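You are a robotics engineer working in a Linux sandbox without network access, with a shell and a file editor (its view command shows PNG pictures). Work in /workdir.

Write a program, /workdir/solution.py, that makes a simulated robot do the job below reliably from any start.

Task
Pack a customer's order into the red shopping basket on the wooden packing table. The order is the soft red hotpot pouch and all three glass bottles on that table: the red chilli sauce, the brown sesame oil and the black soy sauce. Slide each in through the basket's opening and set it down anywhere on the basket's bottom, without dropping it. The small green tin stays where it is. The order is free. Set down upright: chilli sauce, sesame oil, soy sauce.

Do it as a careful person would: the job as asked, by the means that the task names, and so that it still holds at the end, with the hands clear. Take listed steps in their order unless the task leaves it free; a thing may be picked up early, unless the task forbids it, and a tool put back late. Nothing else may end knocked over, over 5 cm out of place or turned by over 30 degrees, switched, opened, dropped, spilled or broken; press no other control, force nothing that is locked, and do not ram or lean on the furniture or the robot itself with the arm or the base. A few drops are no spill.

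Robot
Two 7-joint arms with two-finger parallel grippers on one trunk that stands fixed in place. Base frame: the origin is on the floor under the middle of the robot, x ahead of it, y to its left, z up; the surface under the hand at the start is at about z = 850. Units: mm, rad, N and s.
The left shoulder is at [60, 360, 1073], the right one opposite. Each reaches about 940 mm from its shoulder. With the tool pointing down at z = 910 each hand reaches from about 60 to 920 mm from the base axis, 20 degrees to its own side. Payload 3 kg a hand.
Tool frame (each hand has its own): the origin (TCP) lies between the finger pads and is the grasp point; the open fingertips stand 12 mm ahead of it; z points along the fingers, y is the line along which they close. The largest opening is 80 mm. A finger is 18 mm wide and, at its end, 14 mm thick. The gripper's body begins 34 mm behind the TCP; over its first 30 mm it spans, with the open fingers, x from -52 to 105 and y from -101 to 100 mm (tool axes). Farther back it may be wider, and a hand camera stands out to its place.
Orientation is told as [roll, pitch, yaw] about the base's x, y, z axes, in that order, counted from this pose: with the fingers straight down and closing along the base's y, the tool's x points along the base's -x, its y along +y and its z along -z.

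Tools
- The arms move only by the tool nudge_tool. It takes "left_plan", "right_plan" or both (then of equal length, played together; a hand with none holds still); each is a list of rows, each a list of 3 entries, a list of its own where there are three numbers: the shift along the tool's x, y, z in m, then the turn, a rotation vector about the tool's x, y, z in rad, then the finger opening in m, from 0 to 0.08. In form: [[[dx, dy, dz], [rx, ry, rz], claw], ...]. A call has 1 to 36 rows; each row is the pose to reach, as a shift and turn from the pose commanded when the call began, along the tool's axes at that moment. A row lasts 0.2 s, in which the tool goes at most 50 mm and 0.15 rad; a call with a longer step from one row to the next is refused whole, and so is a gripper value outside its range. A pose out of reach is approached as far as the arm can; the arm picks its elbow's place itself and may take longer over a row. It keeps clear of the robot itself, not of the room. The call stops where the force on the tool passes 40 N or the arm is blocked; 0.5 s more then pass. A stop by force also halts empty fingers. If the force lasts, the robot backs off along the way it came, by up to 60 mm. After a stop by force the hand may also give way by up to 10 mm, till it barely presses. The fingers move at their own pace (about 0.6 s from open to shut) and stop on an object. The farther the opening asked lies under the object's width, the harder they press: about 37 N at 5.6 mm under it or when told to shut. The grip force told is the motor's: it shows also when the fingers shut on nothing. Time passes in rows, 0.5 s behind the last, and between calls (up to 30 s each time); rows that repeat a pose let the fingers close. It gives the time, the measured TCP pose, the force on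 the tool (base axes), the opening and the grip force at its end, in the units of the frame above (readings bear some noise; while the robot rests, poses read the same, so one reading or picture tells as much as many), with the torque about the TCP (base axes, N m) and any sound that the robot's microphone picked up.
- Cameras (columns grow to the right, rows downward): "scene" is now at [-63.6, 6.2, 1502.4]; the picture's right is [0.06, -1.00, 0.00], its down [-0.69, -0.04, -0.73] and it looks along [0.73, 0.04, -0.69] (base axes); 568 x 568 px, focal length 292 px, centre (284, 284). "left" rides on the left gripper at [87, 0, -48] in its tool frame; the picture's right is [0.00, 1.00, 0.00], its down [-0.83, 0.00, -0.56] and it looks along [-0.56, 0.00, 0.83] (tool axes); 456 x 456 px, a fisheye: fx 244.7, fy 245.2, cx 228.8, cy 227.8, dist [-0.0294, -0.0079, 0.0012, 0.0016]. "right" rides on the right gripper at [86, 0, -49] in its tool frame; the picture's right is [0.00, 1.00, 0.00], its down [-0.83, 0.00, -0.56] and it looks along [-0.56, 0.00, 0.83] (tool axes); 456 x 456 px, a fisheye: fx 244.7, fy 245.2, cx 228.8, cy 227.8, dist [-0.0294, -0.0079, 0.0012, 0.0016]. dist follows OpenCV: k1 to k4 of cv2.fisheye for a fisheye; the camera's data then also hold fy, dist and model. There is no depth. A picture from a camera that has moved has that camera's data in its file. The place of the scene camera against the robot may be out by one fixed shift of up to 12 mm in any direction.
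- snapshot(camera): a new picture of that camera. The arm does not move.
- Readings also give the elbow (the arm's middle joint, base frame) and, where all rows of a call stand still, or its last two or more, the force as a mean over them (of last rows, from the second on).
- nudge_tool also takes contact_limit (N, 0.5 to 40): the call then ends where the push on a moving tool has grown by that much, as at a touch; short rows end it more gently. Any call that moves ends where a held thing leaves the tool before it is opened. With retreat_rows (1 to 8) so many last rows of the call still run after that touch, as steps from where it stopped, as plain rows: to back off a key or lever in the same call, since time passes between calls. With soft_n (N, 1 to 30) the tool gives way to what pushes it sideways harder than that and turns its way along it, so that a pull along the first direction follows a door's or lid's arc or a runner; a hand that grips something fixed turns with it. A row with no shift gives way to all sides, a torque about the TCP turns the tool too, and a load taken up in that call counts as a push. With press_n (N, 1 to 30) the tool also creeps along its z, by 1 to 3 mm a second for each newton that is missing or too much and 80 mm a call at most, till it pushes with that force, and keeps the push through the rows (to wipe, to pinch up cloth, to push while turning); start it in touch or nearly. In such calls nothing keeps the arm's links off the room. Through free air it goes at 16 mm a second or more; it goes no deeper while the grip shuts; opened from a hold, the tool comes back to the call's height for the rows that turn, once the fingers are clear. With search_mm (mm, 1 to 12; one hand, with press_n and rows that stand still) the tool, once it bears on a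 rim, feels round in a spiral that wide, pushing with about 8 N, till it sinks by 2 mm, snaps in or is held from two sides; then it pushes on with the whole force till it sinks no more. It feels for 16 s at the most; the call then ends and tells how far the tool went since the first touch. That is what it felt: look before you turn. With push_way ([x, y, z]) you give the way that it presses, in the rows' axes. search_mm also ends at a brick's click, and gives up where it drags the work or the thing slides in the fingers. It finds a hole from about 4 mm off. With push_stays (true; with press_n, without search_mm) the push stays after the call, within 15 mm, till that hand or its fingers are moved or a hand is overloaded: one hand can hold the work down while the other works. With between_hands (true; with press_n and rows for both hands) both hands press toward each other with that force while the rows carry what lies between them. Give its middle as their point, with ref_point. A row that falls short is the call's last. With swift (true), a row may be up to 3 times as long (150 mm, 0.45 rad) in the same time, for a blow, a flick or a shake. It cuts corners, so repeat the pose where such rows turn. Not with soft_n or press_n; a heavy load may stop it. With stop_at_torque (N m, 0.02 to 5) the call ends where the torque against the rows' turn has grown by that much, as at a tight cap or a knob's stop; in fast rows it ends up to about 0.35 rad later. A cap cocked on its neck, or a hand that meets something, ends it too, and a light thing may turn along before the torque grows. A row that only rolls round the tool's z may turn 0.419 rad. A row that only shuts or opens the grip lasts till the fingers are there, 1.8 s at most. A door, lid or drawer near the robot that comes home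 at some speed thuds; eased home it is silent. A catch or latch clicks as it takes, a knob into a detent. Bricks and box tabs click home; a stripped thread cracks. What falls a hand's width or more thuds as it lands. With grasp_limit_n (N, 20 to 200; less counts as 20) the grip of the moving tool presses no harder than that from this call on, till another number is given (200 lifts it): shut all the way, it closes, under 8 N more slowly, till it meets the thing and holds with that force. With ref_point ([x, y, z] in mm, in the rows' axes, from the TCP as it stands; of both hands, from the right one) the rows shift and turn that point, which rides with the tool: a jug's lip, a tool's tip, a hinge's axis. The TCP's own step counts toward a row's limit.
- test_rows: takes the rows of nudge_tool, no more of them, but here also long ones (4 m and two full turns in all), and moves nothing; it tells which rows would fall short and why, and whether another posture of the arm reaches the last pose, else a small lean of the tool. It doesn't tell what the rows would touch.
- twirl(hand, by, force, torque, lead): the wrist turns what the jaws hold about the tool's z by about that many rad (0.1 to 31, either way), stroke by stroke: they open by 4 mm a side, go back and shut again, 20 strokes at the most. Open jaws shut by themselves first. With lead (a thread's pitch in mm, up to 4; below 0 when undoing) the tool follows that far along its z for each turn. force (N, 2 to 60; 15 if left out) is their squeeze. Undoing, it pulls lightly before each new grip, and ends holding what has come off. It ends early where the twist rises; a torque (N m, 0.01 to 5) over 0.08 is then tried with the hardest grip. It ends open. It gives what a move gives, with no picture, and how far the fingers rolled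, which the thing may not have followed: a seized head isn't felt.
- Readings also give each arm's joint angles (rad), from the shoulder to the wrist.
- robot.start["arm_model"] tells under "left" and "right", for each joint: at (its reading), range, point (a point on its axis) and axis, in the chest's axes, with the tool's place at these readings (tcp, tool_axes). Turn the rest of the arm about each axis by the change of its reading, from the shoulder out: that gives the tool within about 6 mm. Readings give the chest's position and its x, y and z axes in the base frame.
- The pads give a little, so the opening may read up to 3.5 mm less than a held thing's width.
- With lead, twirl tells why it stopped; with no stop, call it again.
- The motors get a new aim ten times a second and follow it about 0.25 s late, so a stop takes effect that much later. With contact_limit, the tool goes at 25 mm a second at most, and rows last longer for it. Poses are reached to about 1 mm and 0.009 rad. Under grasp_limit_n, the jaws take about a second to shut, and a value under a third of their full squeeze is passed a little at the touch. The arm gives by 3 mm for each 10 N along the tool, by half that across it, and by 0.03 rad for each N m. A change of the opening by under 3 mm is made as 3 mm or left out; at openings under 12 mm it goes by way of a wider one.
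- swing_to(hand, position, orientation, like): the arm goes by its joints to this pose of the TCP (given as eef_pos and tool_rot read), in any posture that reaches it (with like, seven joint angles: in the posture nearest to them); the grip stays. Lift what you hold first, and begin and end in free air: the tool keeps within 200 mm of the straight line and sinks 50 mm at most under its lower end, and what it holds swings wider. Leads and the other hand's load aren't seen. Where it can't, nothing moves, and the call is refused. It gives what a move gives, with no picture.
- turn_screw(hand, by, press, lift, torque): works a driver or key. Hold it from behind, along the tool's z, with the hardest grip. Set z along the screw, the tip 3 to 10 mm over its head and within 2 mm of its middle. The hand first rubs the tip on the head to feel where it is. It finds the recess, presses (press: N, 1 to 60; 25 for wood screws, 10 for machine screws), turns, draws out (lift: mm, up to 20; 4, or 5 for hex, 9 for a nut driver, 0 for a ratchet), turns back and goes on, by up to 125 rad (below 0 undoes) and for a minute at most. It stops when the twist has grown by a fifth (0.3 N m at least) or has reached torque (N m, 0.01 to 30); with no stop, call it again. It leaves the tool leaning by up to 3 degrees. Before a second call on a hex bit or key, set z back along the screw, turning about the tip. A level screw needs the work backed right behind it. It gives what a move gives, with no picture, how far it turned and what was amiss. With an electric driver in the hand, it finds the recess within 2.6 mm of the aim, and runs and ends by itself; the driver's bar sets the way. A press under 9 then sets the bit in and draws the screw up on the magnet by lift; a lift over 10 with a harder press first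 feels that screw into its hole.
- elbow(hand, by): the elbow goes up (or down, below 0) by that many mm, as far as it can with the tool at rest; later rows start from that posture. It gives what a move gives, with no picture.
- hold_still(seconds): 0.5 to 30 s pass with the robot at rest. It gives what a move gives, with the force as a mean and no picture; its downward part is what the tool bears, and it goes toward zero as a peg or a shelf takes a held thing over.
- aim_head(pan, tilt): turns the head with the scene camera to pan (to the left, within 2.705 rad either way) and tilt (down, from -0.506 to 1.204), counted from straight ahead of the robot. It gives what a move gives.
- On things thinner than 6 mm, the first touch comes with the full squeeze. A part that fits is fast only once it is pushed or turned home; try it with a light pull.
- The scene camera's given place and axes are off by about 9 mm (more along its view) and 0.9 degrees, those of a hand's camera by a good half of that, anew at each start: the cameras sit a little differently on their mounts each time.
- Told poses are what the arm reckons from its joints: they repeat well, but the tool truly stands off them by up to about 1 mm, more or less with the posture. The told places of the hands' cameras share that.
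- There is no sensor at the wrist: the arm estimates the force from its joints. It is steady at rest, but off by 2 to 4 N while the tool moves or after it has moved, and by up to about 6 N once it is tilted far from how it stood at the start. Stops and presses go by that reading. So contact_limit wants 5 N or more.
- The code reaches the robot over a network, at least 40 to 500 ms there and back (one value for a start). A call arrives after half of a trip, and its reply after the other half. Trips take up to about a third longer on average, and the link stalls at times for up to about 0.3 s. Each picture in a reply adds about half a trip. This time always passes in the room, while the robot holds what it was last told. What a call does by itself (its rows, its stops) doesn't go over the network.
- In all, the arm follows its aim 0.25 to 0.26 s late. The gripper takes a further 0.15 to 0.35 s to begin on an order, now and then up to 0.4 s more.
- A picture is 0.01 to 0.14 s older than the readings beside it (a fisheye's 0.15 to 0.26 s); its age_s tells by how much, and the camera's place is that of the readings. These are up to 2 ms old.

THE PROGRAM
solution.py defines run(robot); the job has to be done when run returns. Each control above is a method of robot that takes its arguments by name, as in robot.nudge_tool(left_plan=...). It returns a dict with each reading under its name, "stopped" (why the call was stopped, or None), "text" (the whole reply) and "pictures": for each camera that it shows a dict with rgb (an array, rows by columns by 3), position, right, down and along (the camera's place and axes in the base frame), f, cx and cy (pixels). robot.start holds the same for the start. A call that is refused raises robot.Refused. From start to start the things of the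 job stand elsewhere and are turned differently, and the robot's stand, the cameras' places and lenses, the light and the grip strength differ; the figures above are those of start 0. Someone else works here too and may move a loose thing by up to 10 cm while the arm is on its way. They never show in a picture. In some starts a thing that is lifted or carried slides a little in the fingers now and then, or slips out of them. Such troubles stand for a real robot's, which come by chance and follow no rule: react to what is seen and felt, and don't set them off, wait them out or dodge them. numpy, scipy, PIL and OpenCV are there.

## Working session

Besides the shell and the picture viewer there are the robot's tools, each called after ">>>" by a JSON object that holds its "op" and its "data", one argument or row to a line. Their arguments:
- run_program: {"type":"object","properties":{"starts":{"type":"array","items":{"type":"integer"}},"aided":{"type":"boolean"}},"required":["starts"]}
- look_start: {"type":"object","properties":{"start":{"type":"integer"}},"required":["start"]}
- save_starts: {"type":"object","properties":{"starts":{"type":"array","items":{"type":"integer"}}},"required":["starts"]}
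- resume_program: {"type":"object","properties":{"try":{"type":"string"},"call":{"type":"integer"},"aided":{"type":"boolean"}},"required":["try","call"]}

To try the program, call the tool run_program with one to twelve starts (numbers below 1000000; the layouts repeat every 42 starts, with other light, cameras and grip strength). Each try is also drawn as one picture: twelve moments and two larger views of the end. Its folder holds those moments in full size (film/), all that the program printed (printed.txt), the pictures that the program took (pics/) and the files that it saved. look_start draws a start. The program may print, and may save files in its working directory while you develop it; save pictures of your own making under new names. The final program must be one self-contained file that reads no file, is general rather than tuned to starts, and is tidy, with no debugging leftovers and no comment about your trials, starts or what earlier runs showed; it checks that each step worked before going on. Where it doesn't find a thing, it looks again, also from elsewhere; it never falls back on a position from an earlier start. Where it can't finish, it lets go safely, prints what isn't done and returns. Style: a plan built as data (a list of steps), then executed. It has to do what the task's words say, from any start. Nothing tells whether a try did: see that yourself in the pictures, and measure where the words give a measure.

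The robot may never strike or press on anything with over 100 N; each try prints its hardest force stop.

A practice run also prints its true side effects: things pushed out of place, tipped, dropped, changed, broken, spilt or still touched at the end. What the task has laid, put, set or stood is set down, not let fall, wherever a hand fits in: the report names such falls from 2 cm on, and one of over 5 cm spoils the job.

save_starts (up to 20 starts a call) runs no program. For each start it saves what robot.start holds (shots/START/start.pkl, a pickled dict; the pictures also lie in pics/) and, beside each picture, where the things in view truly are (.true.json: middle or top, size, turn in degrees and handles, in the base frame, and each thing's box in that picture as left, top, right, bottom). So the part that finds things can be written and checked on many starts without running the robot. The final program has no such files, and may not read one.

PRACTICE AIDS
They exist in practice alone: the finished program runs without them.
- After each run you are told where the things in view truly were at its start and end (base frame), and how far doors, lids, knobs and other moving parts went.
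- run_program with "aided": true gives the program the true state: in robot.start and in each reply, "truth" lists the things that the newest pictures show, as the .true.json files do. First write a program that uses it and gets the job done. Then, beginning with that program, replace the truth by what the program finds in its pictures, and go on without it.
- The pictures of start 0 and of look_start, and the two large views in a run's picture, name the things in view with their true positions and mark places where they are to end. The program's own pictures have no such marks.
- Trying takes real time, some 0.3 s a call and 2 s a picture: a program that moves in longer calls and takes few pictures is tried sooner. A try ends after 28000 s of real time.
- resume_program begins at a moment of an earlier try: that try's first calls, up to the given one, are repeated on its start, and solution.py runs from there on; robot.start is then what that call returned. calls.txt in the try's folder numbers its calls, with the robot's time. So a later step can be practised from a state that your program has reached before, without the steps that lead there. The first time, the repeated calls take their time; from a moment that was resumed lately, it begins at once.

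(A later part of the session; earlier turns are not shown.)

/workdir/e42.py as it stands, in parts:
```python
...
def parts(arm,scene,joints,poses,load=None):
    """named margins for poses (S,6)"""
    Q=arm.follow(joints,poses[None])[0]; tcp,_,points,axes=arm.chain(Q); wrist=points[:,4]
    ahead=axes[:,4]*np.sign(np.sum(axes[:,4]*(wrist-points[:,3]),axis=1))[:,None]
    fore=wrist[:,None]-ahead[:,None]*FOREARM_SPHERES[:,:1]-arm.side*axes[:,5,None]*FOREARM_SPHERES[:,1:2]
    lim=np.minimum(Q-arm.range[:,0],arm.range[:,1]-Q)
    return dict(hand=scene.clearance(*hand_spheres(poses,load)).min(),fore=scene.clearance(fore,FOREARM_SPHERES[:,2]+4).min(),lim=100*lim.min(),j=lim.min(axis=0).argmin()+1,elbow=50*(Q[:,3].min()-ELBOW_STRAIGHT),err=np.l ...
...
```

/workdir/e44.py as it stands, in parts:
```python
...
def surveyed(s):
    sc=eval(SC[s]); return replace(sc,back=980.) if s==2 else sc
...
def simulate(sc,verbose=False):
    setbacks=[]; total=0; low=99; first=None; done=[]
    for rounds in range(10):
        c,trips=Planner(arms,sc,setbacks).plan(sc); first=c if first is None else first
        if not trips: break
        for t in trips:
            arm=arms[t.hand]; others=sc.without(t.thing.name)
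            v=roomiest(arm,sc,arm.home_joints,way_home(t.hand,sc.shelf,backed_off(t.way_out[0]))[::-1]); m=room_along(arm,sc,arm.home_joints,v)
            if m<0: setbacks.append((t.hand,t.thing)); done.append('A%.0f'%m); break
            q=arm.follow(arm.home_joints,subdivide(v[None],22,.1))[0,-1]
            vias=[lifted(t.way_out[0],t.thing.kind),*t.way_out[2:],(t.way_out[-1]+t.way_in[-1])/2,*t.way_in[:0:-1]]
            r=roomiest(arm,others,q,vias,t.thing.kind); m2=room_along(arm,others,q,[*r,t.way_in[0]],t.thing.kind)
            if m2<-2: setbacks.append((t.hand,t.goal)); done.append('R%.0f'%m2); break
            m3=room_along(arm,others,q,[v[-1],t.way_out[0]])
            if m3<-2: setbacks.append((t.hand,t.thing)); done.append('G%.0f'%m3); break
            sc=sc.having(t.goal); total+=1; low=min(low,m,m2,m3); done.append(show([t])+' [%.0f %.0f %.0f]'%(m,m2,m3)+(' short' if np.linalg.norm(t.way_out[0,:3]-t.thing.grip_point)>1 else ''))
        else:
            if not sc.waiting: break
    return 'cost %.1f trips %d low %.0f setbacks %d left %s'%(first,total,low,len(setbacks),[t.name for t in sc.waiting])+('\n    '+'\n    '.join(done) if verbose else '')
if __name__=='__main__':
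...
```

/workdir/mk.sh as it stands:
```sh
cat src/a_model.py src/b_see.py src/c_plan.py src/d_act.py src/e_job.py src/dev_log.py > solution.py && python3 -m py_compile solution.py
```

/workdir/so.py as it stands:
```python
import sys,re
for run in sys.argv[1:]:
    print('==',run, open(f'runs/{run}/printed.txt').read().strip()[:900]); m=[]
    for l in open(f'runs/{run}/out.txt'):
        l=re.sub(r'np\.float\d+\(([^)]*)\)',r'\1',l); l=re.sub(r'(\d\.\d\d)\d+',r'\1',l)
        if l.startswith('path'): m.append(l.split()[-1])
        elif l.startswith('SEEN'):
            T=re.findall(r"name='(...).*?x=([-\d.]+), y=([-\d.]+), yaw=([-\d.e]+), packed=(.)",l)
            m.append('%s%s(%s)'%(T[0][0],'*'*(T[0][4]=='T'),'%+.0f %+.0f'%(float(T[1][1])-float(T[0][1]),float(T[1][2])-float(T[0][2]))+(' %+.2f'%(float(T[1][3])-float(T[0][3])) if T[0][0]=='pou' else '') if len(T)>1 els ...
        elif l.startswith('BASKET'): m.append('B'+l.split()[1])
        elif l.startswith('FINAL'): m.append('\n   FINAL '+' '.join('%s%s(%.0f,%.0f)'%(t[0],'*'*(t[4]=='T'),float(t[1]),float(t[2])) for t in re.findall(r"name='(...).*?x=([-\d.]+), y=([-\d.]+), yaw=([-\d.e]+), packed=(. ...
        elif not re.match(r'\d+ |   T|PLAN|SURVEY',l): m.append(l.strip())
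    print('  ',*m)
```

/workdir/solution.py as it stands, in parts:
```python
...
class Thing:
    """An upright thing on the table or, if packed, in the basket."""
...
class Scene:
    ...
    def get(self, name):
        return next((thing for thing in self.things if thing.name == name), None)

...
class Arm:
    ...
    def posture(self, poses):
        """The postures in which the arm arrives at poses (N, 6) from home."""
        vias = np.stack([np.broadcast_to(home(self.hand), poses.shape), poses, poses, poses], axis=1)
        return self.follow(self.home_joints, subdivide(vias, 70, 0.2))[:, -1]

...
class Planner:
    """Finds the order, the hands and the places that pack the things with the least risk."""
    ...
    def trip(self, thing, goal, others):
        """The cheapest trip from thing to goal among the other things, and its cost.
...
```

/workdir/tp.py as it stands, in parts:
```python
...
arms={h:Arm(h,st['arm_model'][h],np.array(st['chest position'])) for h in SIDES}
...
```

>>> {"op": "run_program", "data": {
  "starts": [160,166,243,319,420,559,1002,2020,7777,12345,54321,654321]
}}

```text
start 160: the program ran to its end; ended at 540 s after 268 calls; force stops 0; side effects: none; picture: runs/023_start160/film.png
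truly, at the start (base frame, mm): chilli sauce bottle middle [564.0, 24.0, 975.0], turned -91.0 degrees; basket top [677.0, -304.0, 854.0], turned 34.0 degrees; sesame oil bottle middle [702.0, 260.0, 968.0], turned 175.0 degrees; hotpot base pouch middle [808.0, 50.0, 985.0], turned 0.0 degrees; soy sauce bottle middle [998.0, 295.0, 975.0], turned 22.0 degrees; shopping basket left handle middle [542.0, -393.0, 1084.0], turned to 90.0 degrees (shut 90.0, open -12.0); shopping basket right handle middle [811.0, -213.0, 1084.0], turned to 90.0 degrees (shut 90.0, open -12.0); shopping basket middle [677.0, -304.0, 965.0], turned 34.0 degrees; mint tin middle [628.0, 350.0, 883.0], turned 0.0 degrees; small dark soy carton middle [900.0, -350.0, 1470.0], turned -91.0 degrees; small vinegar carton middle [900.0, -70.0, 1470.0], turned -91.0 degrees
truly, at the end (base frame, mm): chilli sauce bottle middle [807.0, -283.0, 979.0], turned -122.0 degrees; sesame oil bottle middle [746.0, -329.0, 971.0], turned 99.0 degrees; hotpot base pouch middle [615.0, -360.0, 988.0]; soy sauce bottle middle [749.0, -191.0, 979.0], turned -24.0 degrees; shopping basket left handle middle [542.0, -393.0, 1084.0], turned to 90.0 degrees (shut 90.0, open -12.0); small cooking wine carton middle [900.0, 490.0, 1470.0], turned -89.0 degrees; small dark soy carton middle [900.0, -350.0, 1470.0], turned -91.0 degrees
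truly, parts that move: shopping basket left handle turns from 90 (shut) to -12 (open) degrees: 90 at the start, 90 to 90 on the way, 90 at the end; shopping basket right handle turns from 90 (shut) to -12 (open) degrees: 90 at the start, 90 to 90 on the way, 90 at the end; packing table third bay top drawer slides from 0 (shut) to 336 (open) mm: 0 at the start, 0 to 0 on the way, 0 at the end
Looking again: the left arm was stopped: it fell short of its aim.

start 166: the program ran to its end; ended at 404 s after 177 calls; force stops 0; side effects: none; picture: runs/023_start166/film.png
truly, at the start (base frame, mm): chilli sauce bottle middle [680.0, 184.0, 975.0], turned 180.0 degrees; basket top [707.0, -178.0, 854.0], turned 177.0 degrees; sesame oil bottle middle [577.0, 269.0, 968.0], turned -96.0 degrees; hotpot base pouch middle [949.0, 50.0, 985.0], turned 0.0 degrees; soy sauce bottle middle [856.0, 192.0, 975.0], turned -155.0 degrees; shopping basket right handle middle [545.0, -171.0, 1084.0], turned to 90.0 degrees (shut 90.0, open -12.0); shopping basket middle [707.0, -178.0, 965.0], turned 177.0 degrees; shopping basket left handle middle [869.0, -187.0, 1084.0], turned to 90.0 degrees (shut 90.0, open -12.0); small noodle carton middle [900.0, 210.0, 1470.0], turned -86.0 degrees; mint tin middle [769.0, 350.0, 883.0], turned 0.0 degrees
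truly, at the end (base frame, mm): chilli sauce bottle middle [743.0, -236.0, 979.0], turned 101.0 degrees; basket top [707.0, -178.0, 854.0], turned 177.0 degrees; sesame oil bottle middle [823.0, -239.0, 971.0], turned -170.0 degrees; hotpot base pouch middle [636.0, -182.0, 988.0]; soy sauce bottle middle [749.0, -125.0, 979.0], turned -179.0 degrees; small cooking wine carton middle [900.0, 490.0, 1470.0], turned -89.0 degrees; small dark soy carton middle [900.0, -350.0, 1470.0], turned -91.0 degrees; shopping basket right handle middle [545.0, -171.0, 1084.0], turned to 90.0 degrees (shut 90.0, open -12.0)
truly, parts that move: shopping basket right handle turns from 90 (shut) to -12 (open) degrees: 90 at the start, 90 to 90 on the way, 90 at the end; shopping basket left handle turns from 90 (shut) to -12 (open) degrees: 90 at the start, 90 to 90 on the way, 90 at the end; packing table third bay top drawer slides from 0 (shut) to 336 (open) mm: 0 at the start, 0 to 0 on the way, 0 at the end

start 243: the program ran to its end; ended at 391 s after 203 calls; force stops 0; side effects: none; picture: runs/023_start243/film.png
truly, at the start (base frame, mm): chilli sauce bottle middle [487.0, 248.0, 975.0], turned 179.0 degrees; basket top [695.0, -129.0, 854.0], turned 160.0 degrees; sesame oil bottle middle [569.0, 489.0, 968.0], turned -91.0 degrees; hotpot base pouch middle [831.0, 308.0, 985.0], turned -90.0 degrees; soy sauce bottle middle [770.0, 480.0, 975.0], turned -15.0 degrees; shopping basket right handle middle [543.0, -75.0, 1084.0], turned to 90.0 degrees (shut 90.0, open -12.0); shopping basket middle [695.0, -129.0, 965.0], turned 160.0 degrees; shopping basket left handle middle [847.0, -185.0, 1084.0], turned to 90.0 degrees (shut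 90.0, open -12.0); mint tin middle [570.0, 583.0, 883.0], turned 0.0 degrees; small dark soy carton middle [900.0, -250.0, 1470.0], turned -91.0 degrees; packing table third bay top drawer middle [596.0, -171.0, 706.0], slid to 0.0 (shut 0.0, open 336.0)
truly, at the end (base frame, mm): chilli sauce bottle middle [568.0, -143.0, 979.0], turned 165.0 degrees; basket top [695.0, -129.0, 854.0], turned 160.0 degrees; sesame oil bottle middle [603.0, -39.0, 971.0], turned -157.0 degrees; hotpot base pouch middle [730.0, -194.0, 988.0]; soy sauce bottle middle [678.0, -64.0, 979.0], turned -59.0 degrees; small cooking wine carton middle [900.0, 590.0, 1470.0], turned -89.0 degrees
truly, parts that move: shopping basket right handle turns from 90 (shut) to -12 (open) degrees: 90 at the start, 90 to 90 on the way, 90 at the end; shopping basket left handle turns from 90 (shut) to -12 (open) degrees: 90 at the start, 90 to 90 on the way, 90 at the end; packing table third bay top drawer slides from 0 (shut) to 336 (open) mm: 0 at the start, 0 to 0 on the way, 0 at the end

start 319: the program ran to its end; ended at 416 s after 212 calls; force stops 0; side effects: none; picture: runs/023_start319/film.png
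truly, at the start (base frame, mm): chilli sauce bottle middle [605.0, -61.0, 975.0], turned 92.0 degrees; basket top [805.0, -170.0, 854.0], turned 90.0 degrees; sesame oil bottle middle [547.0, 384.0, 968.0], turned 94.0 degrees; hotpot base pouch middle [865.0, 150.0, 985.0], turned 0.0 degrees; soy sauce bottle middle [777.0, 402.0, 975.0], turned 162.0 degrees; shopping basket left handle middle [804.0, -332.0, 1084.0], turned to 90.0 degrees (shut 90.0, open -12.0); shopping basket middle [805.0, -170.0, 965.0], turned 90.0 degrees; mint tin middle [685.0, 450.0, 883.0], turned 0.0 degrees; shopping basket right handle middle [804.0, -8.0, 1084.0], turned to 90.0 degrees (shut 90.0, open -12.0)
truly, at the end (base frame, mm): chilli sauce bottle middle [860.0, -131.0, 979.0], turned 80.0 degrees; basket top [805.0, -170.0, 854.0], turned 90.0 degrees; sesame oil bottle middle [857.0, -53.0, 971.0], turned 64.0 degrees; hotpot base pouch middle [762.0, -257.0, 988.0]; soy sauce bottle middle [748.0, -52.0, 979.0], turned 128.0 degrees; small cooking wine carton middle [900.0, 590.0, 1470.0], turned -89.0 degrees
truly, parts that move: shopping basket left handle turns from 90 (shut) to -12 (open) degrees: 90 at the start, 90 to 90 on the way, 90 at the end; shopping basket right handle turns from 90 (shut) to -12 (open) degrees: 90 at the start, 90 to 90 on the way, 90 at the end; packing table third bay top drawer slides from 0 (shut) to 336 (open) mm: 0 at the start, 0 to 0 on the way, 0 at the end

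start 420: the program ran to its end; ended at 606 s after 257 calls; force stops 0; side effects: none; picture: runs/023_start420/film.png
truly, at the start (base frame, mm): chilli sauce bottle middle [661.0, 257.0, 975.0], turned -90.0 degrees; basket top [713.0, -265.0, 854.0], turned -144.0 degrees; sesame oil bottle middle [452.0, 391.0, 968.0], turned 90.0 degrees; hotpot base pouch middle [843.0, 110.0, 985.0], turned -92.0 degrees; soy sauce bottle middle [765.0, 375.0, 975.0], turned 176.0 degrees; shopping basket right handle middle [583.0, -361.0, 1084.0], turned to 90.0 degrees (shut 90.0, open -12.0); shopping basket middle [713.0, -265.0, 965.0], turned -144.0 degrees; shopping basket left handle middle [844.0, -171.0, 1084.0], turned to 90.0 degrees (shut 90.0, open -12.0); mint tin middle [570.0, 452.0, 883.0], turned 0.0 degrees; small noodle carton middle [900.0, 360.0, 1470.0], turned -86.0 degrees
truly, at the end (base frame, mm): chilli sauce bottle middle [844.0, -237.0, 979.0], turned -142.0 degrees; basket top [713.0, -265.0, 854.0], turned -144.0 degrees; sesame oil bottle middle [779.0, -285.0, 971.0], turned 3.0 degrees; hotpot base pouch middle [645.0, -317.0, 988.0]; soy sauce bottle middle [709.0, -192.0, 979.0], turned 115.0 degrees; shopping basket right handle middle [583.0, -361.0, 1084.0], turned to 90.0 degrees (shut 90.0, open -12.0); small cooking wine carton middle [900.0, 640.0, 1470.0], turned -89.0 degrees; small noodle carton middle [900.0, 360.0, 1470.0], turned -86.0 degrees
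truly, parts that move: shopping basket right handle turns from 90 (shut) to -12 (open) degrees: 90 at the start, 90 to 90 on the way, 90 at the end; shopping basket left handle turns from 90 (shut) to -12 (open) degrees: 90 at the start, 90 to 90 on the way, 90 at the end; packing table third bay top drawer slides from 0 (shut) to 336 (open) mm: 0 at the start, 0 to 0 on the way, 0 at the end

start 559: the program ran to its end; ended at 402 s after 211 calls; force stops 0; side effects: none; picture: runs/023_start559/film.png
truly, at the start (base frame, mm): chilli sauce bottle middle [520.0, 95.0, 975.0], turned 0.0 degrees; basket top [661.0, -237.0, 854.0], turned 23.0 degrees; sesame oil bottle middle [433.0, 103.0, 968.0], turned -94.0 degrees; hotpot base pouch middle [783.0, 196.0, 985.0], turned -89.0 degrees; soy sauce bottle middle [612.0, 289.0, 975.0], turned 179.0 degrees; shopping basket left handle middle [512.0, -300.0, 1084.0], turned to 90.0 degrees (shut 90.0, open -12.0); shopping basket middle [661.0, -237.0, 965.0], turned 23.0 degrees; shopping basket right handle middle [809.0, -172.0, 1084.0], turned to 90.0 degrees (shut 90.0, open -12.0); mint tin middle [520.0, 395.0, 883.0], turned 0.0 degrees; small noodle carton middle [850.0, 310.0, 1470.0], turned -86.0 degrees; small dark soy carton middle [850.0, -250.0, 1470.0], turned -91.0 degrees; small vinegar carton middle [850.0, 30.0, 1470.0], turned -91.0 degrees
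truly, at the end (base frame, mm): chilli sauce bottle middle [793.0, -241.0, 979.0], turned -35.0 degrees; sesame oil bottle middle [720.0, -273.0, 971.0], turned -168.0 degrees; hotpot base pouch middle [588.0, -280.0, 988.0]; soy sauce bottle middle [675.0, -172.0, 979.0], turned 161.0 degrees; shopping basket left handle middle [512.0, -300.0, 1084.0], turned to 90.0 degrees (shut 90.0, open -12.0); small cooking wine carton middle [850.0, 590.0, 1470.0], turned -89.0 degrees; small noodle carton middle [850.0, 310.0, 1470.0], turned -86.0 degrees; small dark soy carton middle [850.0, -250.0, 1470.0], turned -91.0 degrees
truly, parts that move: shopping basket left handle turns from 90 (shut) to -12 (open) degrees: 90 at the start, 90 to 90 on the way, 90 at the end; shopping basket right handle turns from 90 (shut) to -12 (open) degrees: 90 at the start, 90 to 90 on the way, 90 at the end; packing table third bay top drawer slides from 0 (shut) to 336 (open) mm: 0 at the start, 0 to 0 on the way, 0 at the end
Looking again: there is no room to carry the pouch.

start 1002: the program ran to its end; ended at 561 s after 260 calls; force stops 0; side effects: none; picture: runs/023_start1002/film.png
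truly, at the start (base frame, mm): chilli sauce bottle middle [804.0, -29.0, 975.0], turned -1.0 degrees; basket top [721.0, -369.0, 854.0], turned 135.0 degrees; sesame oil bottle middle [674.0, 280.0, 968.0], turned 10.0 degrees; hotpot base pouch middle [937.0, -50.0, 985.0], turned 0.0 degrees; soy sauce bottle middle [926.0, 177.0, 975.0], turned 153.0 degrees; shopping basket right handle middle [605.0, -256.0, 1084.0], turned to 90.0 degrees (shut 90.0, open -12.0); mint tin middle [757.0, 250.0, 883.0], turned 0.0 degrees; shopping basket middle [721.0, -369.0, 965.0], turned 135.0 degrees; small noodle carton middle [900.0, 110.0, 1470.0], turned -86.0 degrees
truly, at the end (base frame, mm): chilli sauce bottle middle [845.0, -414.0, 979.0], turned -14.0 degrees; basket top [721.0, -369.0, 854.0], turned 135.0 degrees; sesame oil bottle middle [788.0, -356.0, 971.0], turned -56.0 degrees; hotpot base pouch middle [645.0, -354.0, 988.0]; soy sauce bottle middle [764.0, -493.0, 979.0], turned 91.0 degrees; shopping basket right handle middle [605.0, -256.0, 1084.0], turned to 90.0 degrees (shut 90.0, open -12.0); small dark soy carton middle [900.0, -450.0, 1470.0], turned -91.0 degrees; small cooking wine carton middle [900.0, 390.0, 1470.0], turned -89.0 degrees; shopping basket left handle middle [835.0, -484.0, 1084.0], turned to 90.0 degrees (shut 90.0, open -12.0)
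truly, parts that move: shopping basket right handle turns from 90 (shut) to -12 (open) degrees: 90 at the start, 90 to 90 on the way, 90 at the end; shopping basket left handle turns from 90 (shut) to -12 (open) degrees: 90 at the start, 90 to 90 on the way, 90 at the end; packing table third bay top drawer slides from 0 (shut) to 336 (open) mm: 0 at the start, 0 to 0 on the way, 0 at the end

start 2020: the program ran to its end; ended at 428 s after 203 calls; force stops 0; side effects: none; picture: runs/023_start2020/film.png
truly, at the start (base frame, mm): chilli sauce bottle middle [771.0, 84.0, 975.0], turned -89.0 degrees; basket top [679.0, -307.0, 854.0], turned -77.0 degrees; sesame oil bottle middle [799.0, 197.0, 968.0], turned -87.0 degrees; hotpot base pouch middle [950.0, 148.0, 985.0], turned 1.0 degrees; soy sauce bottle middle [943.0, 250.0, 975.0], turned -177.0 degrees; shopping basket left handle middle [643.0, -149.0, 1084.0], turned to 90.0 degrees (shut 90.0, open -12.0); shopping basket middle [679.0, -307.0, 965.0], turned -77.0 degrees; shopping basket right handle middle [717.0, -464.0, 1084.0], turned to 90.0 degrees (shut 90.0, open -12.0); mint tin middle [719.0, 450.0, 883.0], turned 0.0 degrees
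truly, at the end (base frame, mm): chilli sauce bottle middle [760.0, -410.0, 979.0], turned -124.0 degrees; basket top [679.0, -307.0, 854.0], turned -77.0 degrees; sesame oil bottle middle [742.0, -332.0, 971.0], turned -169.0 degrees; hotpot base pouch middle [676.0, -219.0, 987.0]; soy sauce bottle middle [655.0, -437.0, 979.0], turned 139.0 degrees; shopping basket right handle middle [717.0, -464.0, 1084.0], turned to 90.0 degrees (shut 90.0, open -12.0); small cooking wine carton middle [900.0, 590.0, 1470.0], turned -89.0 degrees
truly, parts that move: shopping basket left handle turns from 90 (shut) to -12 (open) degrees: 90 at the start, 90 to 90 on the way, 90 at the end; shopping basket right handle turns from 90 (shut) to -12 (open) degrees: 90 at the start, 90 to 90 on the way, 90 at the end; packing table third bay top drawer slides from 0 (shut) to 336 (open) mm: 0 at the start, 0 to 0 on the way, 0 at the end

start 7777: the program ran to its end; ended at 462 s after 237 calls; force stops 0; side effects: none; picture: runs/023_start7777/film.png
truly, at the start (base frame, mm): chilli sauce bottle middle [570.0, 53.0, 975.0], turned 0.0 degrees; basket top [727.0, -305.0, 854.0], turned 103.0 degrees; sesame oil bottle middle [655.0, 376.0, 968.0], turned 4.0 degrees; hotpot base pouch middle [690.0, 132.0, 985.0], turned 88.0 degrees; soy sauce bottle middle [806.0, 342.0, 975.0], turned -12.0 degrees; shopping basket right handle middle [690.0, -148.0, 1084.0], turned to 90.0 degrees (shut 90.0, open -12.0); shopping basket middle [727.0, -305.0, 965.0], turned 103.0 degrees; shopping basket left handle middle [762.0, -463.0, 1084.0], turned to 90.0 degrees (shut 90.0, open -12.0); mint tin middle [570.0, 353.0, 883.0], turned 0.0 degrees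; small dark soy carton middle [900.0, -250.0, 1470.0], turned -91.0 degrees; packing table third bay top drawer middle [596.0, -171.0, 706.0], slid to 0.0 (shut 0.0, open 336.0)
truly, at the end (base frame, mm): chilli sauce bottle middle [754.0, -175.0, 979.0], turned -24.0 degrees; sesame oil bottle middle [665.0, -280.0, 971.0], turned -93.0 degrees; hotpot base pouch middle [750.0, -388.0, 988.0]; soy sauce bottle middle [649.0, -202.0, 979.0], turned -54.0 degrees; shopping basket left handle middle [762.0, -463.0, 1084.0], turned to 90.0 degrees (shut 90.0, open -12.0); small cooking wine carton middle [900.0, 590.0, 1470.0], turned -89.0 degrees
truly, parts that move: shopping basket right handle turns from 90 (shut) to -12 (open) degrees: 90 at the start, 90 to 90 on the way, 90 at the end; shopping basket left handle turns from 90 (shut) to -12 (open) degrees: 90 at the start, 90 to 90 on the way, 90 at the end; packing table third bay top drawer slides from 0 (shut) to 336 (open) mm: 0 at the start, 0 to 0 on the way, 0 at the end

start 12345: the program ran to its end; ended at 352 s after 177 calls; force stops 0; side effects: none; picture: runs/023_start12345/film.png
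truly, at the start (base frame, mm): chilli sauce bottle middle [588.0, 243.0, 975.0], turned 90.0 degrees; basket top [629.0, -357.0, 854.0], turned -89.0 degrees; sesame oil bottle middle [471.0, 85.0, 968.0], turned -82.0 degrees; hotpot base pouch middle [750.0, 154.0, 985.0], turned 0.0 degrees; soy sauce bottle middle [853.0, 377.0, 975.0], turned -64.0 degrees; shopping basket left handle middle [627.0, -195.0, 1084.0], turned to 90.0 degrees (shut 90.0, open -12.0); shopping basket middle [629.0, -357.0, 965.0], turned -89.0 degrees; shopping basket right handle middle [633.0, -519.0, 1084.0], turned to 90.0 degrees (shut 90.0, open -12.0); mint tin middle [570.0, 454.0, 883.0], turned 0.0 degrees; small noodle carton middle [900.0, 210.0, 1470.0], turned -86.0 degrees; small dark soy carton middle [900.0, -350.0, 1470.0], turned -91.0 degrees
truly, at the end (base frame, mm): chilli sauce bottle middle [683.0, -236.0, 979.0], turned 52.0 degrees; sesame oil bottle middle [573.0, -319.0, 971.0], turned -124.0 degrees; hotpot base pouch middle [643.0, -459.0, 988.0]; soy sauce bottle middle [570.0, -240.0, 979.0], turned -115.0 degrees; shopping basket right handle middle [633.0, -519.0, 1084.0], turned to 90.0 degrees (shut 90.0, open -12.0); small cooking wine carton middle [900.0, 490.0, 1470.0], turned -89.0 degrees; shopping basket left handle middle [627.0, -195.0, 1084.0], turned to 90.0 degrees (shut 90.0, open -12.0); small dark soy carton middle [900.0, -350.0, 1470.0], turned -91.0 degrees; shopping basket middle [629.0, -357.0, 965.0], turned -89.0 degrees
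truly, parts that move: shopping basket left handle turns from 90 (shut) to -12 (open) degrees: 90 at the start, 90 to 90 on the way, 90 at the end; shopping basket right handle turns from 90 (shut) to -12 (open) degrees: 90 at the start, 90 to 90 on the way, 90 at the end; packing table third bay top drawer slides from 0 (shut) to 336 (open) mm: 0 at the start, 0 to 0 on the way, 0 at the end

start 54321: the program ran to its end; ended at 371 s after 178 calls; force stops 0; side effects: none; picture: runs/023_start54321/film.png
truly, at the start (base frame, mm): chilli sauce bottle middle [569.0, 150.0, 975.0], turned 0.0 degrees; basket top [583.0, -282.0, 854.0], turned -102.0 degrees; sesame oil bottle middle [493.0, 292.0, 968.0], turned 177.0 degrees; hotpot base pouch middle [749.0, 150.0, 985.0], turned 0.0 degrees; soy sauce bottle middle [697.0, 366.0, 975.0], turned -109.0 degrees; shopping basket left handle middle [618.0, -124.0, 1084.0], turned to 90.0 degrees (shut 90.0, open -12.0); shopping basket middle [583.0, -282.0, 965.0], turned -102.0 degrees; shopping basket right handle middle [550.0, -441.0, 1084.0], turned to 90.0 degrees (shut 90.0, open -12.0); mint tin middle [569.0, 450.0, 883.0], turned 0.0 degrees; small noodle carton middle [850.0, 310.0, 1470.0], turned -86.0 degrees; small dark soy carton middle [850.0, -250.0, 1470.0], turned -91.0 degrees
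truly, at the end (base frame, mm): chilli sauce bottle middle [662.0, -175.0, 979.0], turned -34.0 degrees; basket top [583.0, -282.0, 854.0], turned -102.0 degrees; sesame oil bottle middle [644.0, -251.0, 971.0], turned 129.0 degrees; hotpot base pouch middle [558.0, -386.0, 988.0]; soy sauce bottle middle [556.0, -155.0, 979.0], turned -157.0 degrees; shopping basket right handle middle [550.0, -441.0, 1084.0], turned to 90.0 degrees (shut 90.0, open -12.0); small cooking wine carton middle [850.0, 590.0, 1470.0], turned -89.0 degrees; small noodle carton middle [850.0, 310.0, 1470.0], turned -86.0 degrees; small dark soy carton middle [850.0, -250.0, 1470.0], turned -91.0 degrees
truly, parts that move: shopping basket left handle turns from 90 (shut) to -12 (open) degrees: 90 at the start, 90 to 90 on the way, 90 at the end; shopping basket right handle turns from 90 (shut) to -12 (open) degrees: 90 at the start, 90 to 90 on the way, 90 at the end; packing table third bay top drawer slides from 0 (shut) to 336 (open) mm: 0 at the start, 0 to 0 on the way, 0 at the end

start 654321: the program ran to its end; ended at 413 s after 177 calls; force stops 0; side effects: none; picture: runs/023_start654321/film.png
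truly, at the start (base frame, mm): chilli sauce bottle middle [520.0, 255.0, 975.0], turned 0.0 degrees; basket top [680.0, -255.0, 854.0], turned 64.0 degrees; sesame oil bottle middle [427.0, 536.0, 968.0], turned 90.0 degrees; hotpot base pouch middle [684.0, 219.0, 985.0], turned -180.0 degrees; soy sauce bottle middle [697.0, 437.0, 975.0], turned 70.0 degrees; shopping basket right handle middle [749.0, -109.0, 1084.0], turned to 90.0 degrees (shut 90.0, open -12.0); shopping basket middle [680.0, -255.0, 965.0], turned 64.0 degrees; shopping basket left handle middle [609.0, -400.0, 1084.0], turned to 90.0 degrees (shut 90.0, open -12.0); small dark soy carton middle [850.0, -250.0, 1470.0], turned -91.0 degrees; mint tin middle [520.0, 555.0, 883.0], turned 0.0 degrees; small vinegar carton middle [850.0, 30.0, 1470.0], turned -91.0 degrees
truly, at the end (base frame, mm): chilli sauce bottle middle [679.0, -121.0, 979.0], turned -33.0 degrees; basket top [680.0, -255.0, 854.0], turned 64.0 degrees; sesame oil bottle middle [746.0, -243.0, 971.0], turned -24.0 degrees; hotpot base pouch middle [624.0, -357.0, 988.0]; soy sauce bottle middle [782.0, -169.0, 979.0], turned 12.0 degrees; shopping basket left handle middle [609.0, -400.0, 1084.0], turned to 90.0 degrees (shut 90.0, open -12.0); small cooking wine carton middle [850.0, 590.0, 1470.0], turned -89.0 degrees; small noodle carton middle [850.0, 310.0, 1470.0], turned -86.0 degrees; small dark soy carton middle [850.0, -250.0, 1470.0], turned -91.0 degrees
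truly, parts that move: shopping basket right handle turns from 90 (shut) to -12 (open) degrees: 90 at the start, 90 to 90 on the way, 90 at the end; shopping basket left handle turns from 90 (shut) to -12 (open) degrees: 90 at the start, 90 to 90 on the way, 90 at the end; packing table third bay top drawer slides from 0 (shut) to 336 (open) mm: 0 at the start, 0 to 0 on the way, 0 at the end
```

```bash
cd /workdir && python3 - <<'EOF'
import numpy as np
R={160:((677,-304,34),[(807,-283),(746,-329),(749,-191),(615,-360)]),
166:((707,-178,177),[(743,-236),(823,-239),(749,-125),(636,-182)]),
243:((695,-129,160),[(568,-143),(603,-39),(678,-64),(730,-194)]),
319:((805,-170,90),[(860,-131),(857,-53),(748,-52),(762,-257)]),
420:((713,-265,-144),[(844,-237),(779,-285),(709,-192),(645,-317)]),
559:((661,-237,23),[(793,-241),(720,-273),(675,-172),(588,-280)]),
1002:((721,-369,135),[(845,-414),(788,-356),(764,-493),(645,-354)]),
2020:((679,-307,-77),[(760,-410),(742,-332),(655,-437),(676,-219)]),
7777:((727,-305,103),[(754,-175),(665,-280),(649,-202),(750,-388)]),
12345:((629,-357,-89),[(683,-236),(573,-319),(570,-240),(643,-459)]),
54321:((583,-282,-102),[(662,-175),(644,-251),(556,-155),(558,-386)]),
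654321:((680,-255,64),[(679,-121),(746,-243),(782,-169),(624,-357)])}
for s,((x,y,a),P) in R.items():
    z=[(complex(*p)-complex(x,y))*np.exp(-1j*np.radians(a)) for p in P]
    print(s,[(round(c.real),round(c.imag)) for c in z], all(abs(c.real)<170-32 and abs(c.imag)<104-32 for c in z))
EOF
cat runs/023_start160/printed.txt; head -3 runs/023_start160/calls.txt; grep -n -i -E 'short|stop' runs/023_start160/calls.txt | cut -c1-260 | head -20
```

```text
160 [(120, -55), (43, -59), (123, 53), (-83, -12)] True
166 [(-39, 56), (-119, 55), (-39, -55), (71, 8)] True
243 [(115, 57), (117, -53), (38, -55), (-55, 49)] True
319 [(39, -55), (117, -52), (118, 57), (-87, 43)] True
420 [(-122, 54), (-42, 55), (-40, -61), (86, 2)] True
559 [(120, -55), (40, -56), (38, 54), (-84, -11)] True
1002 [(-120, -56), (-38, -57), (-118, 57), (64, 43)] True
2020 [(119, 56), (39, 56), (121, -53), (-86, 17)] True
7777 [(121, -56), (38, 55), (118, 53), (-86, -4)] True
12345 [(-120, 56), (-39, -55), (-118, -57), (102, 12)] True
54321 [(-121, 55), (-43, 53), (-119, -53), (107, -3)] True
654321 [(120, 60), (40, -54), (122, -54), (-116, 6)] True
Looking again: the left arm was stopped: it fell short of its aim.
1 1.4 s nudge_tool
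2 3.2 s nudge_tool
3 4.5 s nudge_tool
```

View /workdir/runs/023_start160/film.png

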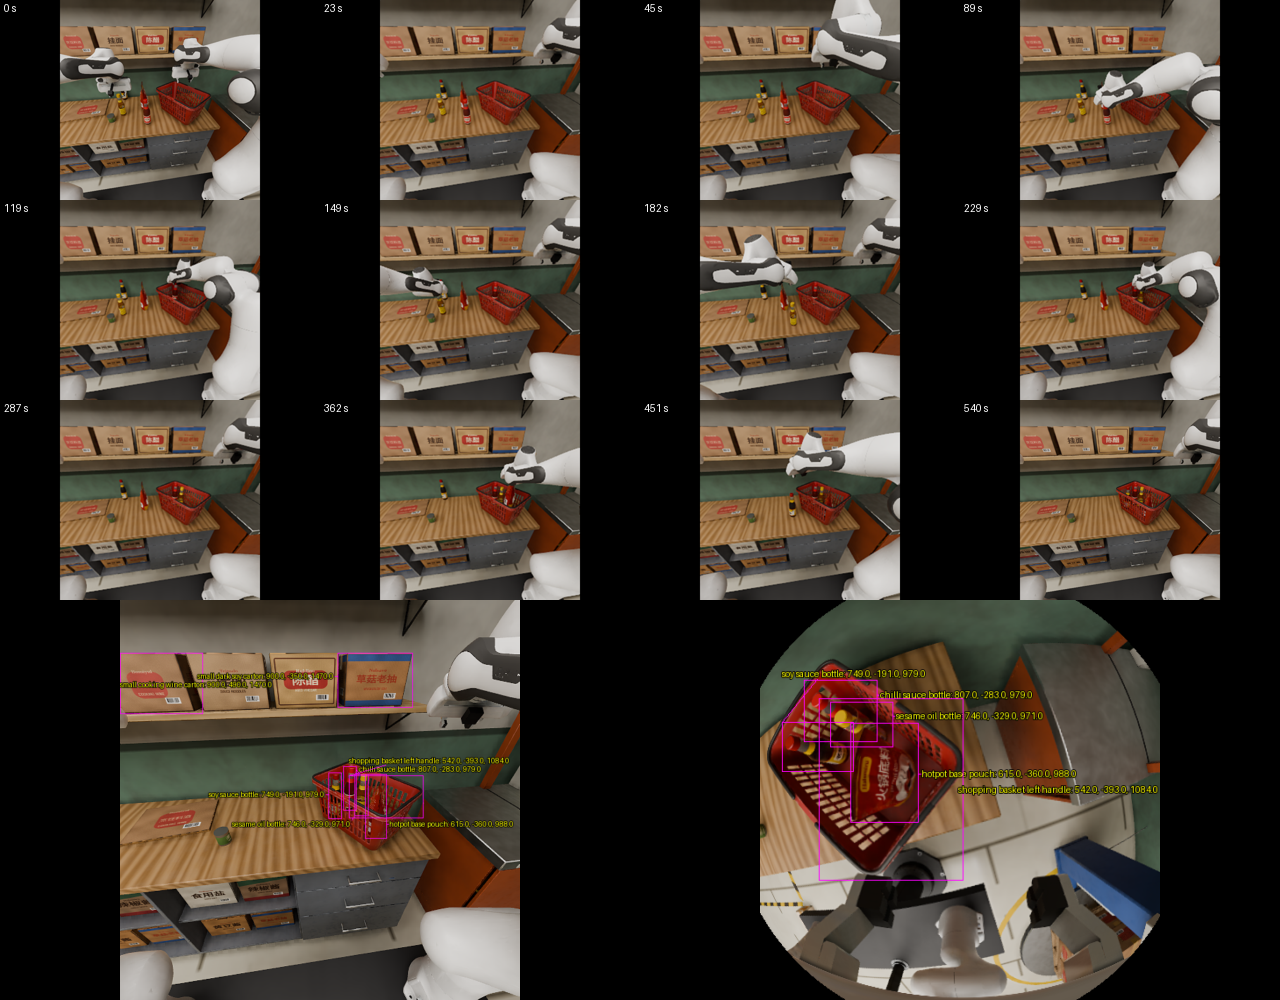

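```bash
cd /workdir && sh mk.sh && sed -n 95,125p runs/023_start160/calls.txt | tr '\n' ';'
```

```text
95 208.3 s nudge_tool;96 208.6 s snapshot;97 211.8 s nudge_tool;98 212.0 s snapshot;99 215.3 s nudge_tool;100 215.5 s snapshot;101 225.6 s nudge_tool;102 229.2 s nudge_tool;103 231.7 s nudge_tool;104 233.8 s nudge_tool;105 236.1 s nudge_tool;106 236.3 s snapshot;107 237.9 s nudge_tool;108 239.2 s nudge_tool;109 241.1 s nudge_tool;110 242.8 s nudge_tool;111 244.8 s nudge_tool;112 246.9 s nudge_tool;113 248.6 s nudge_tool;114 251.1 s nudge_tool;115 251.3 s snapshot;116 255.1 s nudge_tool;117 256.8 s nudge_tool;118 258.7 s nudge_tool;119 261.1 s nudge_tool;120 262.9 s nudge_tool;121 264.6 s nudge_tool;122 266.3 s nudge_tool;123 267.4 s swing_to;124 267.7 s snapshot;125 269.7 s nudge_tool;
```

>>> {"op": "run_program", "data": {
  "starts": [160]
}}

```text
start 160: the program ran to its end; ended at 469 s after 226 calls; force stops 0; side effects: none; picture: runs/024_start160/film.png
truly, at the start (base frame, mm): chilli sauce bottle middle [564.0, 24.0, 975.0], turned -91.0 degrees; basket top [677.0, -304.0, 854.0], turned 34.0 degrees; sesame oil bottle middle [702.0, 260.0, 968.0], turned 175.0 degrees; hotpot base pouch middle [808.0, 50.0, 985.0], turned 0.0 degrees; soy sauce bottle middle [998.0, 295.0, 975.0], turned 22.0 degrees; shopping basket left handle middle [542.0, -393.0, 1084.0], turned to 90.0 degrees (shut 90.0, open -12.0); shopping basket right handle middle [811.0, -213.0, 1084.0], turned to 90.0 degrees (shut 90.0, open -12.0); shopping basket middle [677.0, -304.0, 965.0], turned 34.0 degrees; mint tin middle [628.0, 350.0, 883.0], turned 0.0 degrees; small dark soy carton middle [900.0, -350.0, 1470.0], turned -91.0 degrees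; small vinegar carton middle [900.0, -70.0, 1470.0], turned -91.0 degrees
truly, at the end (base frame, mm): chilli sauce bottle middle [809.0, -282.0, 979.0], turned -121.0 degrees; sesame oil bottle middle [742.0, -326.0, 971.0], turned 98.0 degrees; hotpot base pouch middle [598.0, -354.0, 988.0]; soy sauce bottle middle [681.0, -235.0, 979.0], turned -11.0 degrees; shopping basket left handle middle [542.0, -393.0, 1084.0], turned to 90.0 degrees (shut 90.0, open -12.0); small cooking wine carton middle [900.0, 490.0, 1470.0], turned -89.0 degrees; small dark soy carton middle [900.0, -350.0, 1470.0], turned -91.0 degrees
truly, parts that move: shopping basket left handle turns from 90 (shut) to -12 (open) degrees: 90 at the start, 90 to 90 on the way, 90 at the end; shopping basket right handle turns from 90 (shut) to -12 (open) degrees: 90 at the start, 90 to 90 on the way, 90 at the end; packing table third bay top drawer slides from 0 (shut) to 336 (open) mm: 0 at the start, 0 to 0 on the way, 0 at the end
```

```bash
cd /workdir && python3 so.py 024_start160; grep PLAN runs/024_start160/out.txt | cut -c1-300; python3 - <<'EOF'
import glob,json,numpy as np
for g in sorted(glob.glob('runs/023_start160/pics/*.json')):
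    n=int(g.split('/')[-1][:3])
    d=json.load(open(g))
    if 'position' in d and 20<n<40: print(g.split('/')[-1],np.round(d['position']),np.round(d['along'],2))
EOF
ls runs/023_start160/pics | grep png | tr '\n' ' ' | cut -c1-900
```

```text
== 024_start160 
   27.9 chi(+0 +2) 18.4 g27.1 B0.50 chi*(+0 -2) 27.1 ses(+0 -2) 26.0 g27.4 ses(+0 -0) 27.8 ses(+2 +2) 20.0 g27.0 B0.51 ses*(-2 -2) 15.2 soy(+0 +0) 17.7 g1.9 soy(-1 -2) 27.9 soy(+4 -2) 19.1 g23.2 B0.51 soy*(+2 -4) 22.6 pou(-1 -0 -0.01) 21.5 g24.8 B0.51 pou*(NONE) 
   FINAL chi*(812,-283) pou*(604,-356) ses*(745,-327) soy*(683,-236) tin(633,351)
PLAN [('r', 'chi', array([ 811., -283.])), ('l', 'ses', array([536., -30.])), ('r', 'ses', array([ 745., -328.])), ('l', 'soy', array([646., -30.])), ('r', 'soy', array([ 683., -235.])), ('r', 'pou', array([ 604., -355.]))]
PLAN []
022_left.json [ 624.  126. 1367.] [ 0.3  -0.08 -0.95]
024_left.json [ 600.  -62. 1459.] [-0.02  0.01 -1.  ]
027_left.json [ 457.  111. 1451.] [-0.16 -0.   -0.99]
029_right.json [ 548. -515. 1457.] [-0.07  0.02 -1.  ]
032_right.json [ 624. -444. 1378.] [ 0.29 -0.07 -0.95]
034_right.json [ 457. -400. 1453.] [-0.16 -0.   -0.99]
037_right.json [ 510. -249. 1457.] [-0.08  0.01 -1.  ]
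039_right.json [ 624. -126. 1368.] [ 0.29  0.08 -0.95]
000_left.png 000_right.png 000_scene.png 006_left.png 007_right.png 012_left.png 014_left.png 017_left.png 019_left.png 022_left.png 024_left.png 027_left.png 029_right.png 032_right.png 034_right.png 037_right.png 039_right.png 042_right.png 044_right.png 051_right.png 059_right.png 061_right.png 064_right.png 073_right.png 085_left.png 092_left.png 095_left.png 097_left.png 103_left.png 114_right.png 121_right.png 123_right.png 125_right.png 133_right.png 143_left.png 153_left.png 155_left.png 158_left.png 160_left.png 162_left.png 164_left.png 166_left.png 169_right.png 171_right.png 173_right.png 175_right.png 177_right.png 179_right.png 182_right.png 190_right.png 192_right.png 195_right.png 203_right.png 205_right.png 207_right.png 214_right.png 216_right.png 219_right.png 230_left.png 237_left.png 239_left.png 241_left.png 248_left.png 258_right.png 264_right.png 266_right.png 268
```

```bash
cd /workdir && python3 - <<'EOF'
import json,numpy as np
for n in ('143_left','153_left','230_left'):
    d=json.load(open(f'runs/023_start160/pics/{n}.json')); print(n,np.round(d['position']),np.round(d['along'],2),np.round(d['right'],2))
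EOF
awk '/PLAN/{p=1} p' runs/024_start160/out.txt | sed 's/np.float64//g' | awk '/^1(0[5-9]|1[0-9]|2[0-4]) /||(/SEEN.*soy/&&!s++)' | cut -c1-200; grep -n 'SURVEY' runs/024_start160/out.txt | head -1 | sed 's/np.float64//g' | cut -c1-700
```

```text
143_left [ 975.  299. 1251.] [ 0.39 -0.03 -0.92] [-0.07 -1.   -0.  ]
153_left [ 548.  515. 1457.] [-0.07 -0.02 -1.  ] [ 0.29 -0.96 -0.  ]
230_left [ 954.  297. 1248.] [ 0.48 -0.03 -0.88] [-0.07 -1.   -0.  ]
105 nudge r [726.3, -323.3, 1150.5] F [0.9, 0.4, -0.5] gap 57.9 0.1 q [-0.1   0.1   0.18  1.9  -0.24  0.69 -2.7 ] 237.2 
106 snapshot {'camera': 'right'}
107 nudge r [683.0, -330.9, 1193.6] F [1.5, 2.2, 0.9] gap 57.9 0.0 q [-0.1  -0.06  0.17  1.98 -0.21  0.76 -2.69] 239.0 
108 nudge r [625.2, -313.9, 1260.2] F [0.3, 1.8, 0.9] gap 57.9 0.1 q [-0.07 -0.24  0.16  2.   -0.1   0.93 -2.84] 240.3 
109 nudge r [571.7, -412.1, 1327.5] F [-0.3, 2.4, -0.9] gap 57.9 0.1 q [-0.1  -0.41  0.02  2.01 -0.07  1.04 -2.98] 242.2 
110 nudge r [500.1, -499.8, 1372.4] F [2.3, 1.3, 1.6] gap 57.9 0.1 q [-0.18 -0.54 -0.09  2.   -0.07  1.15 -3.1 ] 243.9 
111 nudge l [597.1, 404.3, 1324.2] F [0.0, -0.1, 1.7] gap 57.9 0.1 q [-0.1  -0.43  0.01  2.14  0.    0.71 -3.14] 245.8 
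112 nudge l [716.7, 313.2, 1275.8] F [-0.9, -0.4, 2.7] gap 57.9 0.1 q [ 0.03 -0.09  0.04  2.04  0.07  0.27 -3.22] 247.9 
113 nudge l [731.4, 307.1, 1150.0] F [-1.3, -1.1, 2.8] gap 57.9 0.0 q [ 0.04  0.07  0.06  2.16  0.18  0.03 -3.33] 249.7 
114 nudge l [966.3, 295.1, 1150.5] F [-1.6, -1.4, 2.9] gap 57.9 0.0 q [ 0.07  0.87 -0.    0.97  0.02  0.31 -3.16] 252.0 
115 snapshot {'camera': 'left'}
SEEN Thing(name='soy sauce', x=(1000.6109607076851), y=(294.9923072370877), yaw=0.0, packed=False) Thing(name='soy sauce', x=(1000.6109607076851), y=(294.9923072370877), yaw=0.0, packed=False)
116 nudge l [996.2, 292.6, 1091.7] F [-0.3, -1.0, 3.5] gap 57.9 0.1 q [ 0.07  1.22  0.01  0.49  0.    0.43 -3.15] 256.4  left hand out of reach, approached as far as the arm can: row 6 (row 6: the arm
117 nudge l [996.2, 292.9, 1091.8] F [-0.2, 0.2, 3.4] gap 30.2 41.0 q [ 0.07  1.22  0.01  0.49  0.    0.43 -3.15] 258.5 
118 nudge l [995.1, 293.2, 1106.0] F [-0.5, 0.1, -6.3] gap 30.2 41.2 q [ 0.07  1.23  0.01  0.44  0.    0.48 -3.15] 260.1 
119 nudge l [749.4, 456.5, 1191.3] F [0.0, -0.9, -5.8] gap 30.0 40.7 q [-0.07  0.09 -0.08  2.08 -0.04 -0.03 -3.08] 264.3 
120 nudge l [678.5, 393.0, 1366.2] F [-0.9, -0.7, -4.8] gap 30.0 40.7 q [ 0.01 -0.24 -0.06  2.01 -0.14  0.38 -3.  ] 267.8 
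121 snapshot {'camera': 'left'}
122 nudge l [687.5, 197.8, 1377.1] F [-0.6, -0.6, -5.6] gap 30.0 41.0 q [ 0.1  -0.15  0.15  1.87 -0.3   0.46 -2.75] 271.7 
123 snapshot {'camera': 'left'}
124 nudge l [619.1, -30.2, 1354.4] F [0.0, -0.4, -6.1] gap 30.0 41.6 q [ 0.23 -0.03  0.4   1.75 -0.62  0.55 -2.37] 275.8 
37:SURVEY Scene(back=(1036.0), basket=Basket(x=(680.3847891291), y=(-303.48424482344626), yaw=(0.5885364413440817)), things=(Thing(name='chilli sauce', x=(568.2588466773492), y=(22.13173116754828), yaw=0.0, packed=False), Thing(name='pouch', x=(810.4023363551817), y=(49.788916011160126), yaw=(-0.0018435142962732291), packed=False), Thing(name='sesame oil', x=(704.1891347121189), y=(261.369038108743), yaw=0.0, packed=False), Thing(name='soy sauce', x=(1000.6109607076851), y=(294.9923072370877), yaw=0.0, packed=False), Thing(name='tin', x=(632.5628283549747), y=(351.4802307403552), yaw=0.0, packed=False)))
```

```bash
cd /workdir && cp final_v2.py solution.py && cat > e48.py <<'EOF'
from e44 import *
from e42 import parts,fmt
for s,name,xs,goal in ((34,'soy sauce',np.arange(993,1006,1.5),(640,-30)),(40,'pouch',np.arange(943,956,2.),(530,70))):
  base=surveyed(s); arm=arms['left']
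  for x in xs:
    t=replace(base.get(name),x=x); sc=replace(base,things=(t,),back=base.back+(x-xs[2])*.8)
    c,tr=Planner(arms,sc).trip(t,Thing(name,*goal),())
    if tr is None: print(s,x,'none'); continue
    P=tr.way_out[0]; J=arm.posture(P[None])[0]
    d,Q=parts(arm,replace(sc,things=()),J,P[None]); d2,Q2=parts(arm,replace(sc,things=()),J,np.tile(P,(12,1)))
    print(s,x,'cost %.1f'%c,np.degrees(P[3:]).round(),'short %.0f'%np.linalg.norm(P[:3]-t.grip_point),'| first: elbow %.0f err %.1f'%(d['elbow'],d['err']),'| q4 on iterating',Q2[-4:,3])
EOF
python3 e48.py
```

```text
34 993.0 cost 3.3 [-4. 63.  0.] short 0 | first: elbow 14 err 0.0 | q4 on iterating [0.74 0.74 0.74 0.74]
34 994.5 cost 3.9 [-4. 63.  0.] short 5 | first: elbow 17 err 0.0 | q4 on iterating [0.8 0.8 0.8 0.8]
34 996.0 cost 4.0 [-4. 63.  0.] short 5 | first: elbow 16 err 0.0 | q4 on iterating [0.78 0.78 0.78 0.78]
34 997.5 cost 4.2 [-4. 63.  0.] short 5 | first: elbow 14 err 0.0 | q4 on iterating [0.75 0.75 0.75 0.75]
34 999.0 cost 4.5 [-4. 63.  0.] short 5 | first: elbow 13 err 0.0 | q4 on iterating [0.73 0.73 0.73 0.73]
34 1000.5 cost 5.0 [-4. 57.  0.] short 0 | first: elbow 5 err 5.8 | q4 on iterating [0.57 0.38 0.56 0.38]
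34 1002.0 cost 5.8 [-4. 57.  0.] short 0 | first: elbow 4 err 7.0 | q4 on iterating [0.52 0.3  0.52 0.3 ]
34 1003.5 cost 8.4 [11. 63.  0.] short 0 | first: elbow 2 err 10.8 | q4 on iterating [0.51 0.3  0.51 0.3 ]
34 1005.0 cost 4.9 [-4. 63.  0.] short 0 | first: elbow 6 err 7.5 | q4 on iterating [0.58 0.39 0.58 0.39]
40 943.0 cost 4.4 [ 3. 51.  0.] short 25 | first: elbow 15 err 0.0 | q4 on iterating [0.77 0.77 0.77 0.77]
40 945.0 cost 4.5 [  3.  51. -18.] short 25 | first: elbow 22 err 0.0 | q4 on iterating [0.91 0.91 0.91 0.91]
40 947.0 cost 4.5 [  3.  51. -18.] short 25 | first: elbow 21 err 0.0 | q4 on iterating [0.89 0.89 0.89 0.89]
40 949.0 cost 4.5 [  3.  51. -18.] short 25 | first: elbow 20 err 0.0 | q4 on iterating [0.87 0.87 0.87 0.87]
40 951.0 cost 4.5 [  3.  51. -18.] short 25 | first: elbow 19 err 0.0 | q4 on iterating [0.85 0.85 0.85 0.85]
40 953.0 cost 4.6 [  3.  51. -18.] short 25 | first: elbow 17 err 0.0 | q4 on iterating [0.82 0.82 0.82 0.82]
40 955.0 cost 4.7 [  3.  51. -18.] short 25 | first: elbow 16 err 0.0 | q4 on iterating [0.79 0.79 0.79 0.79]
```

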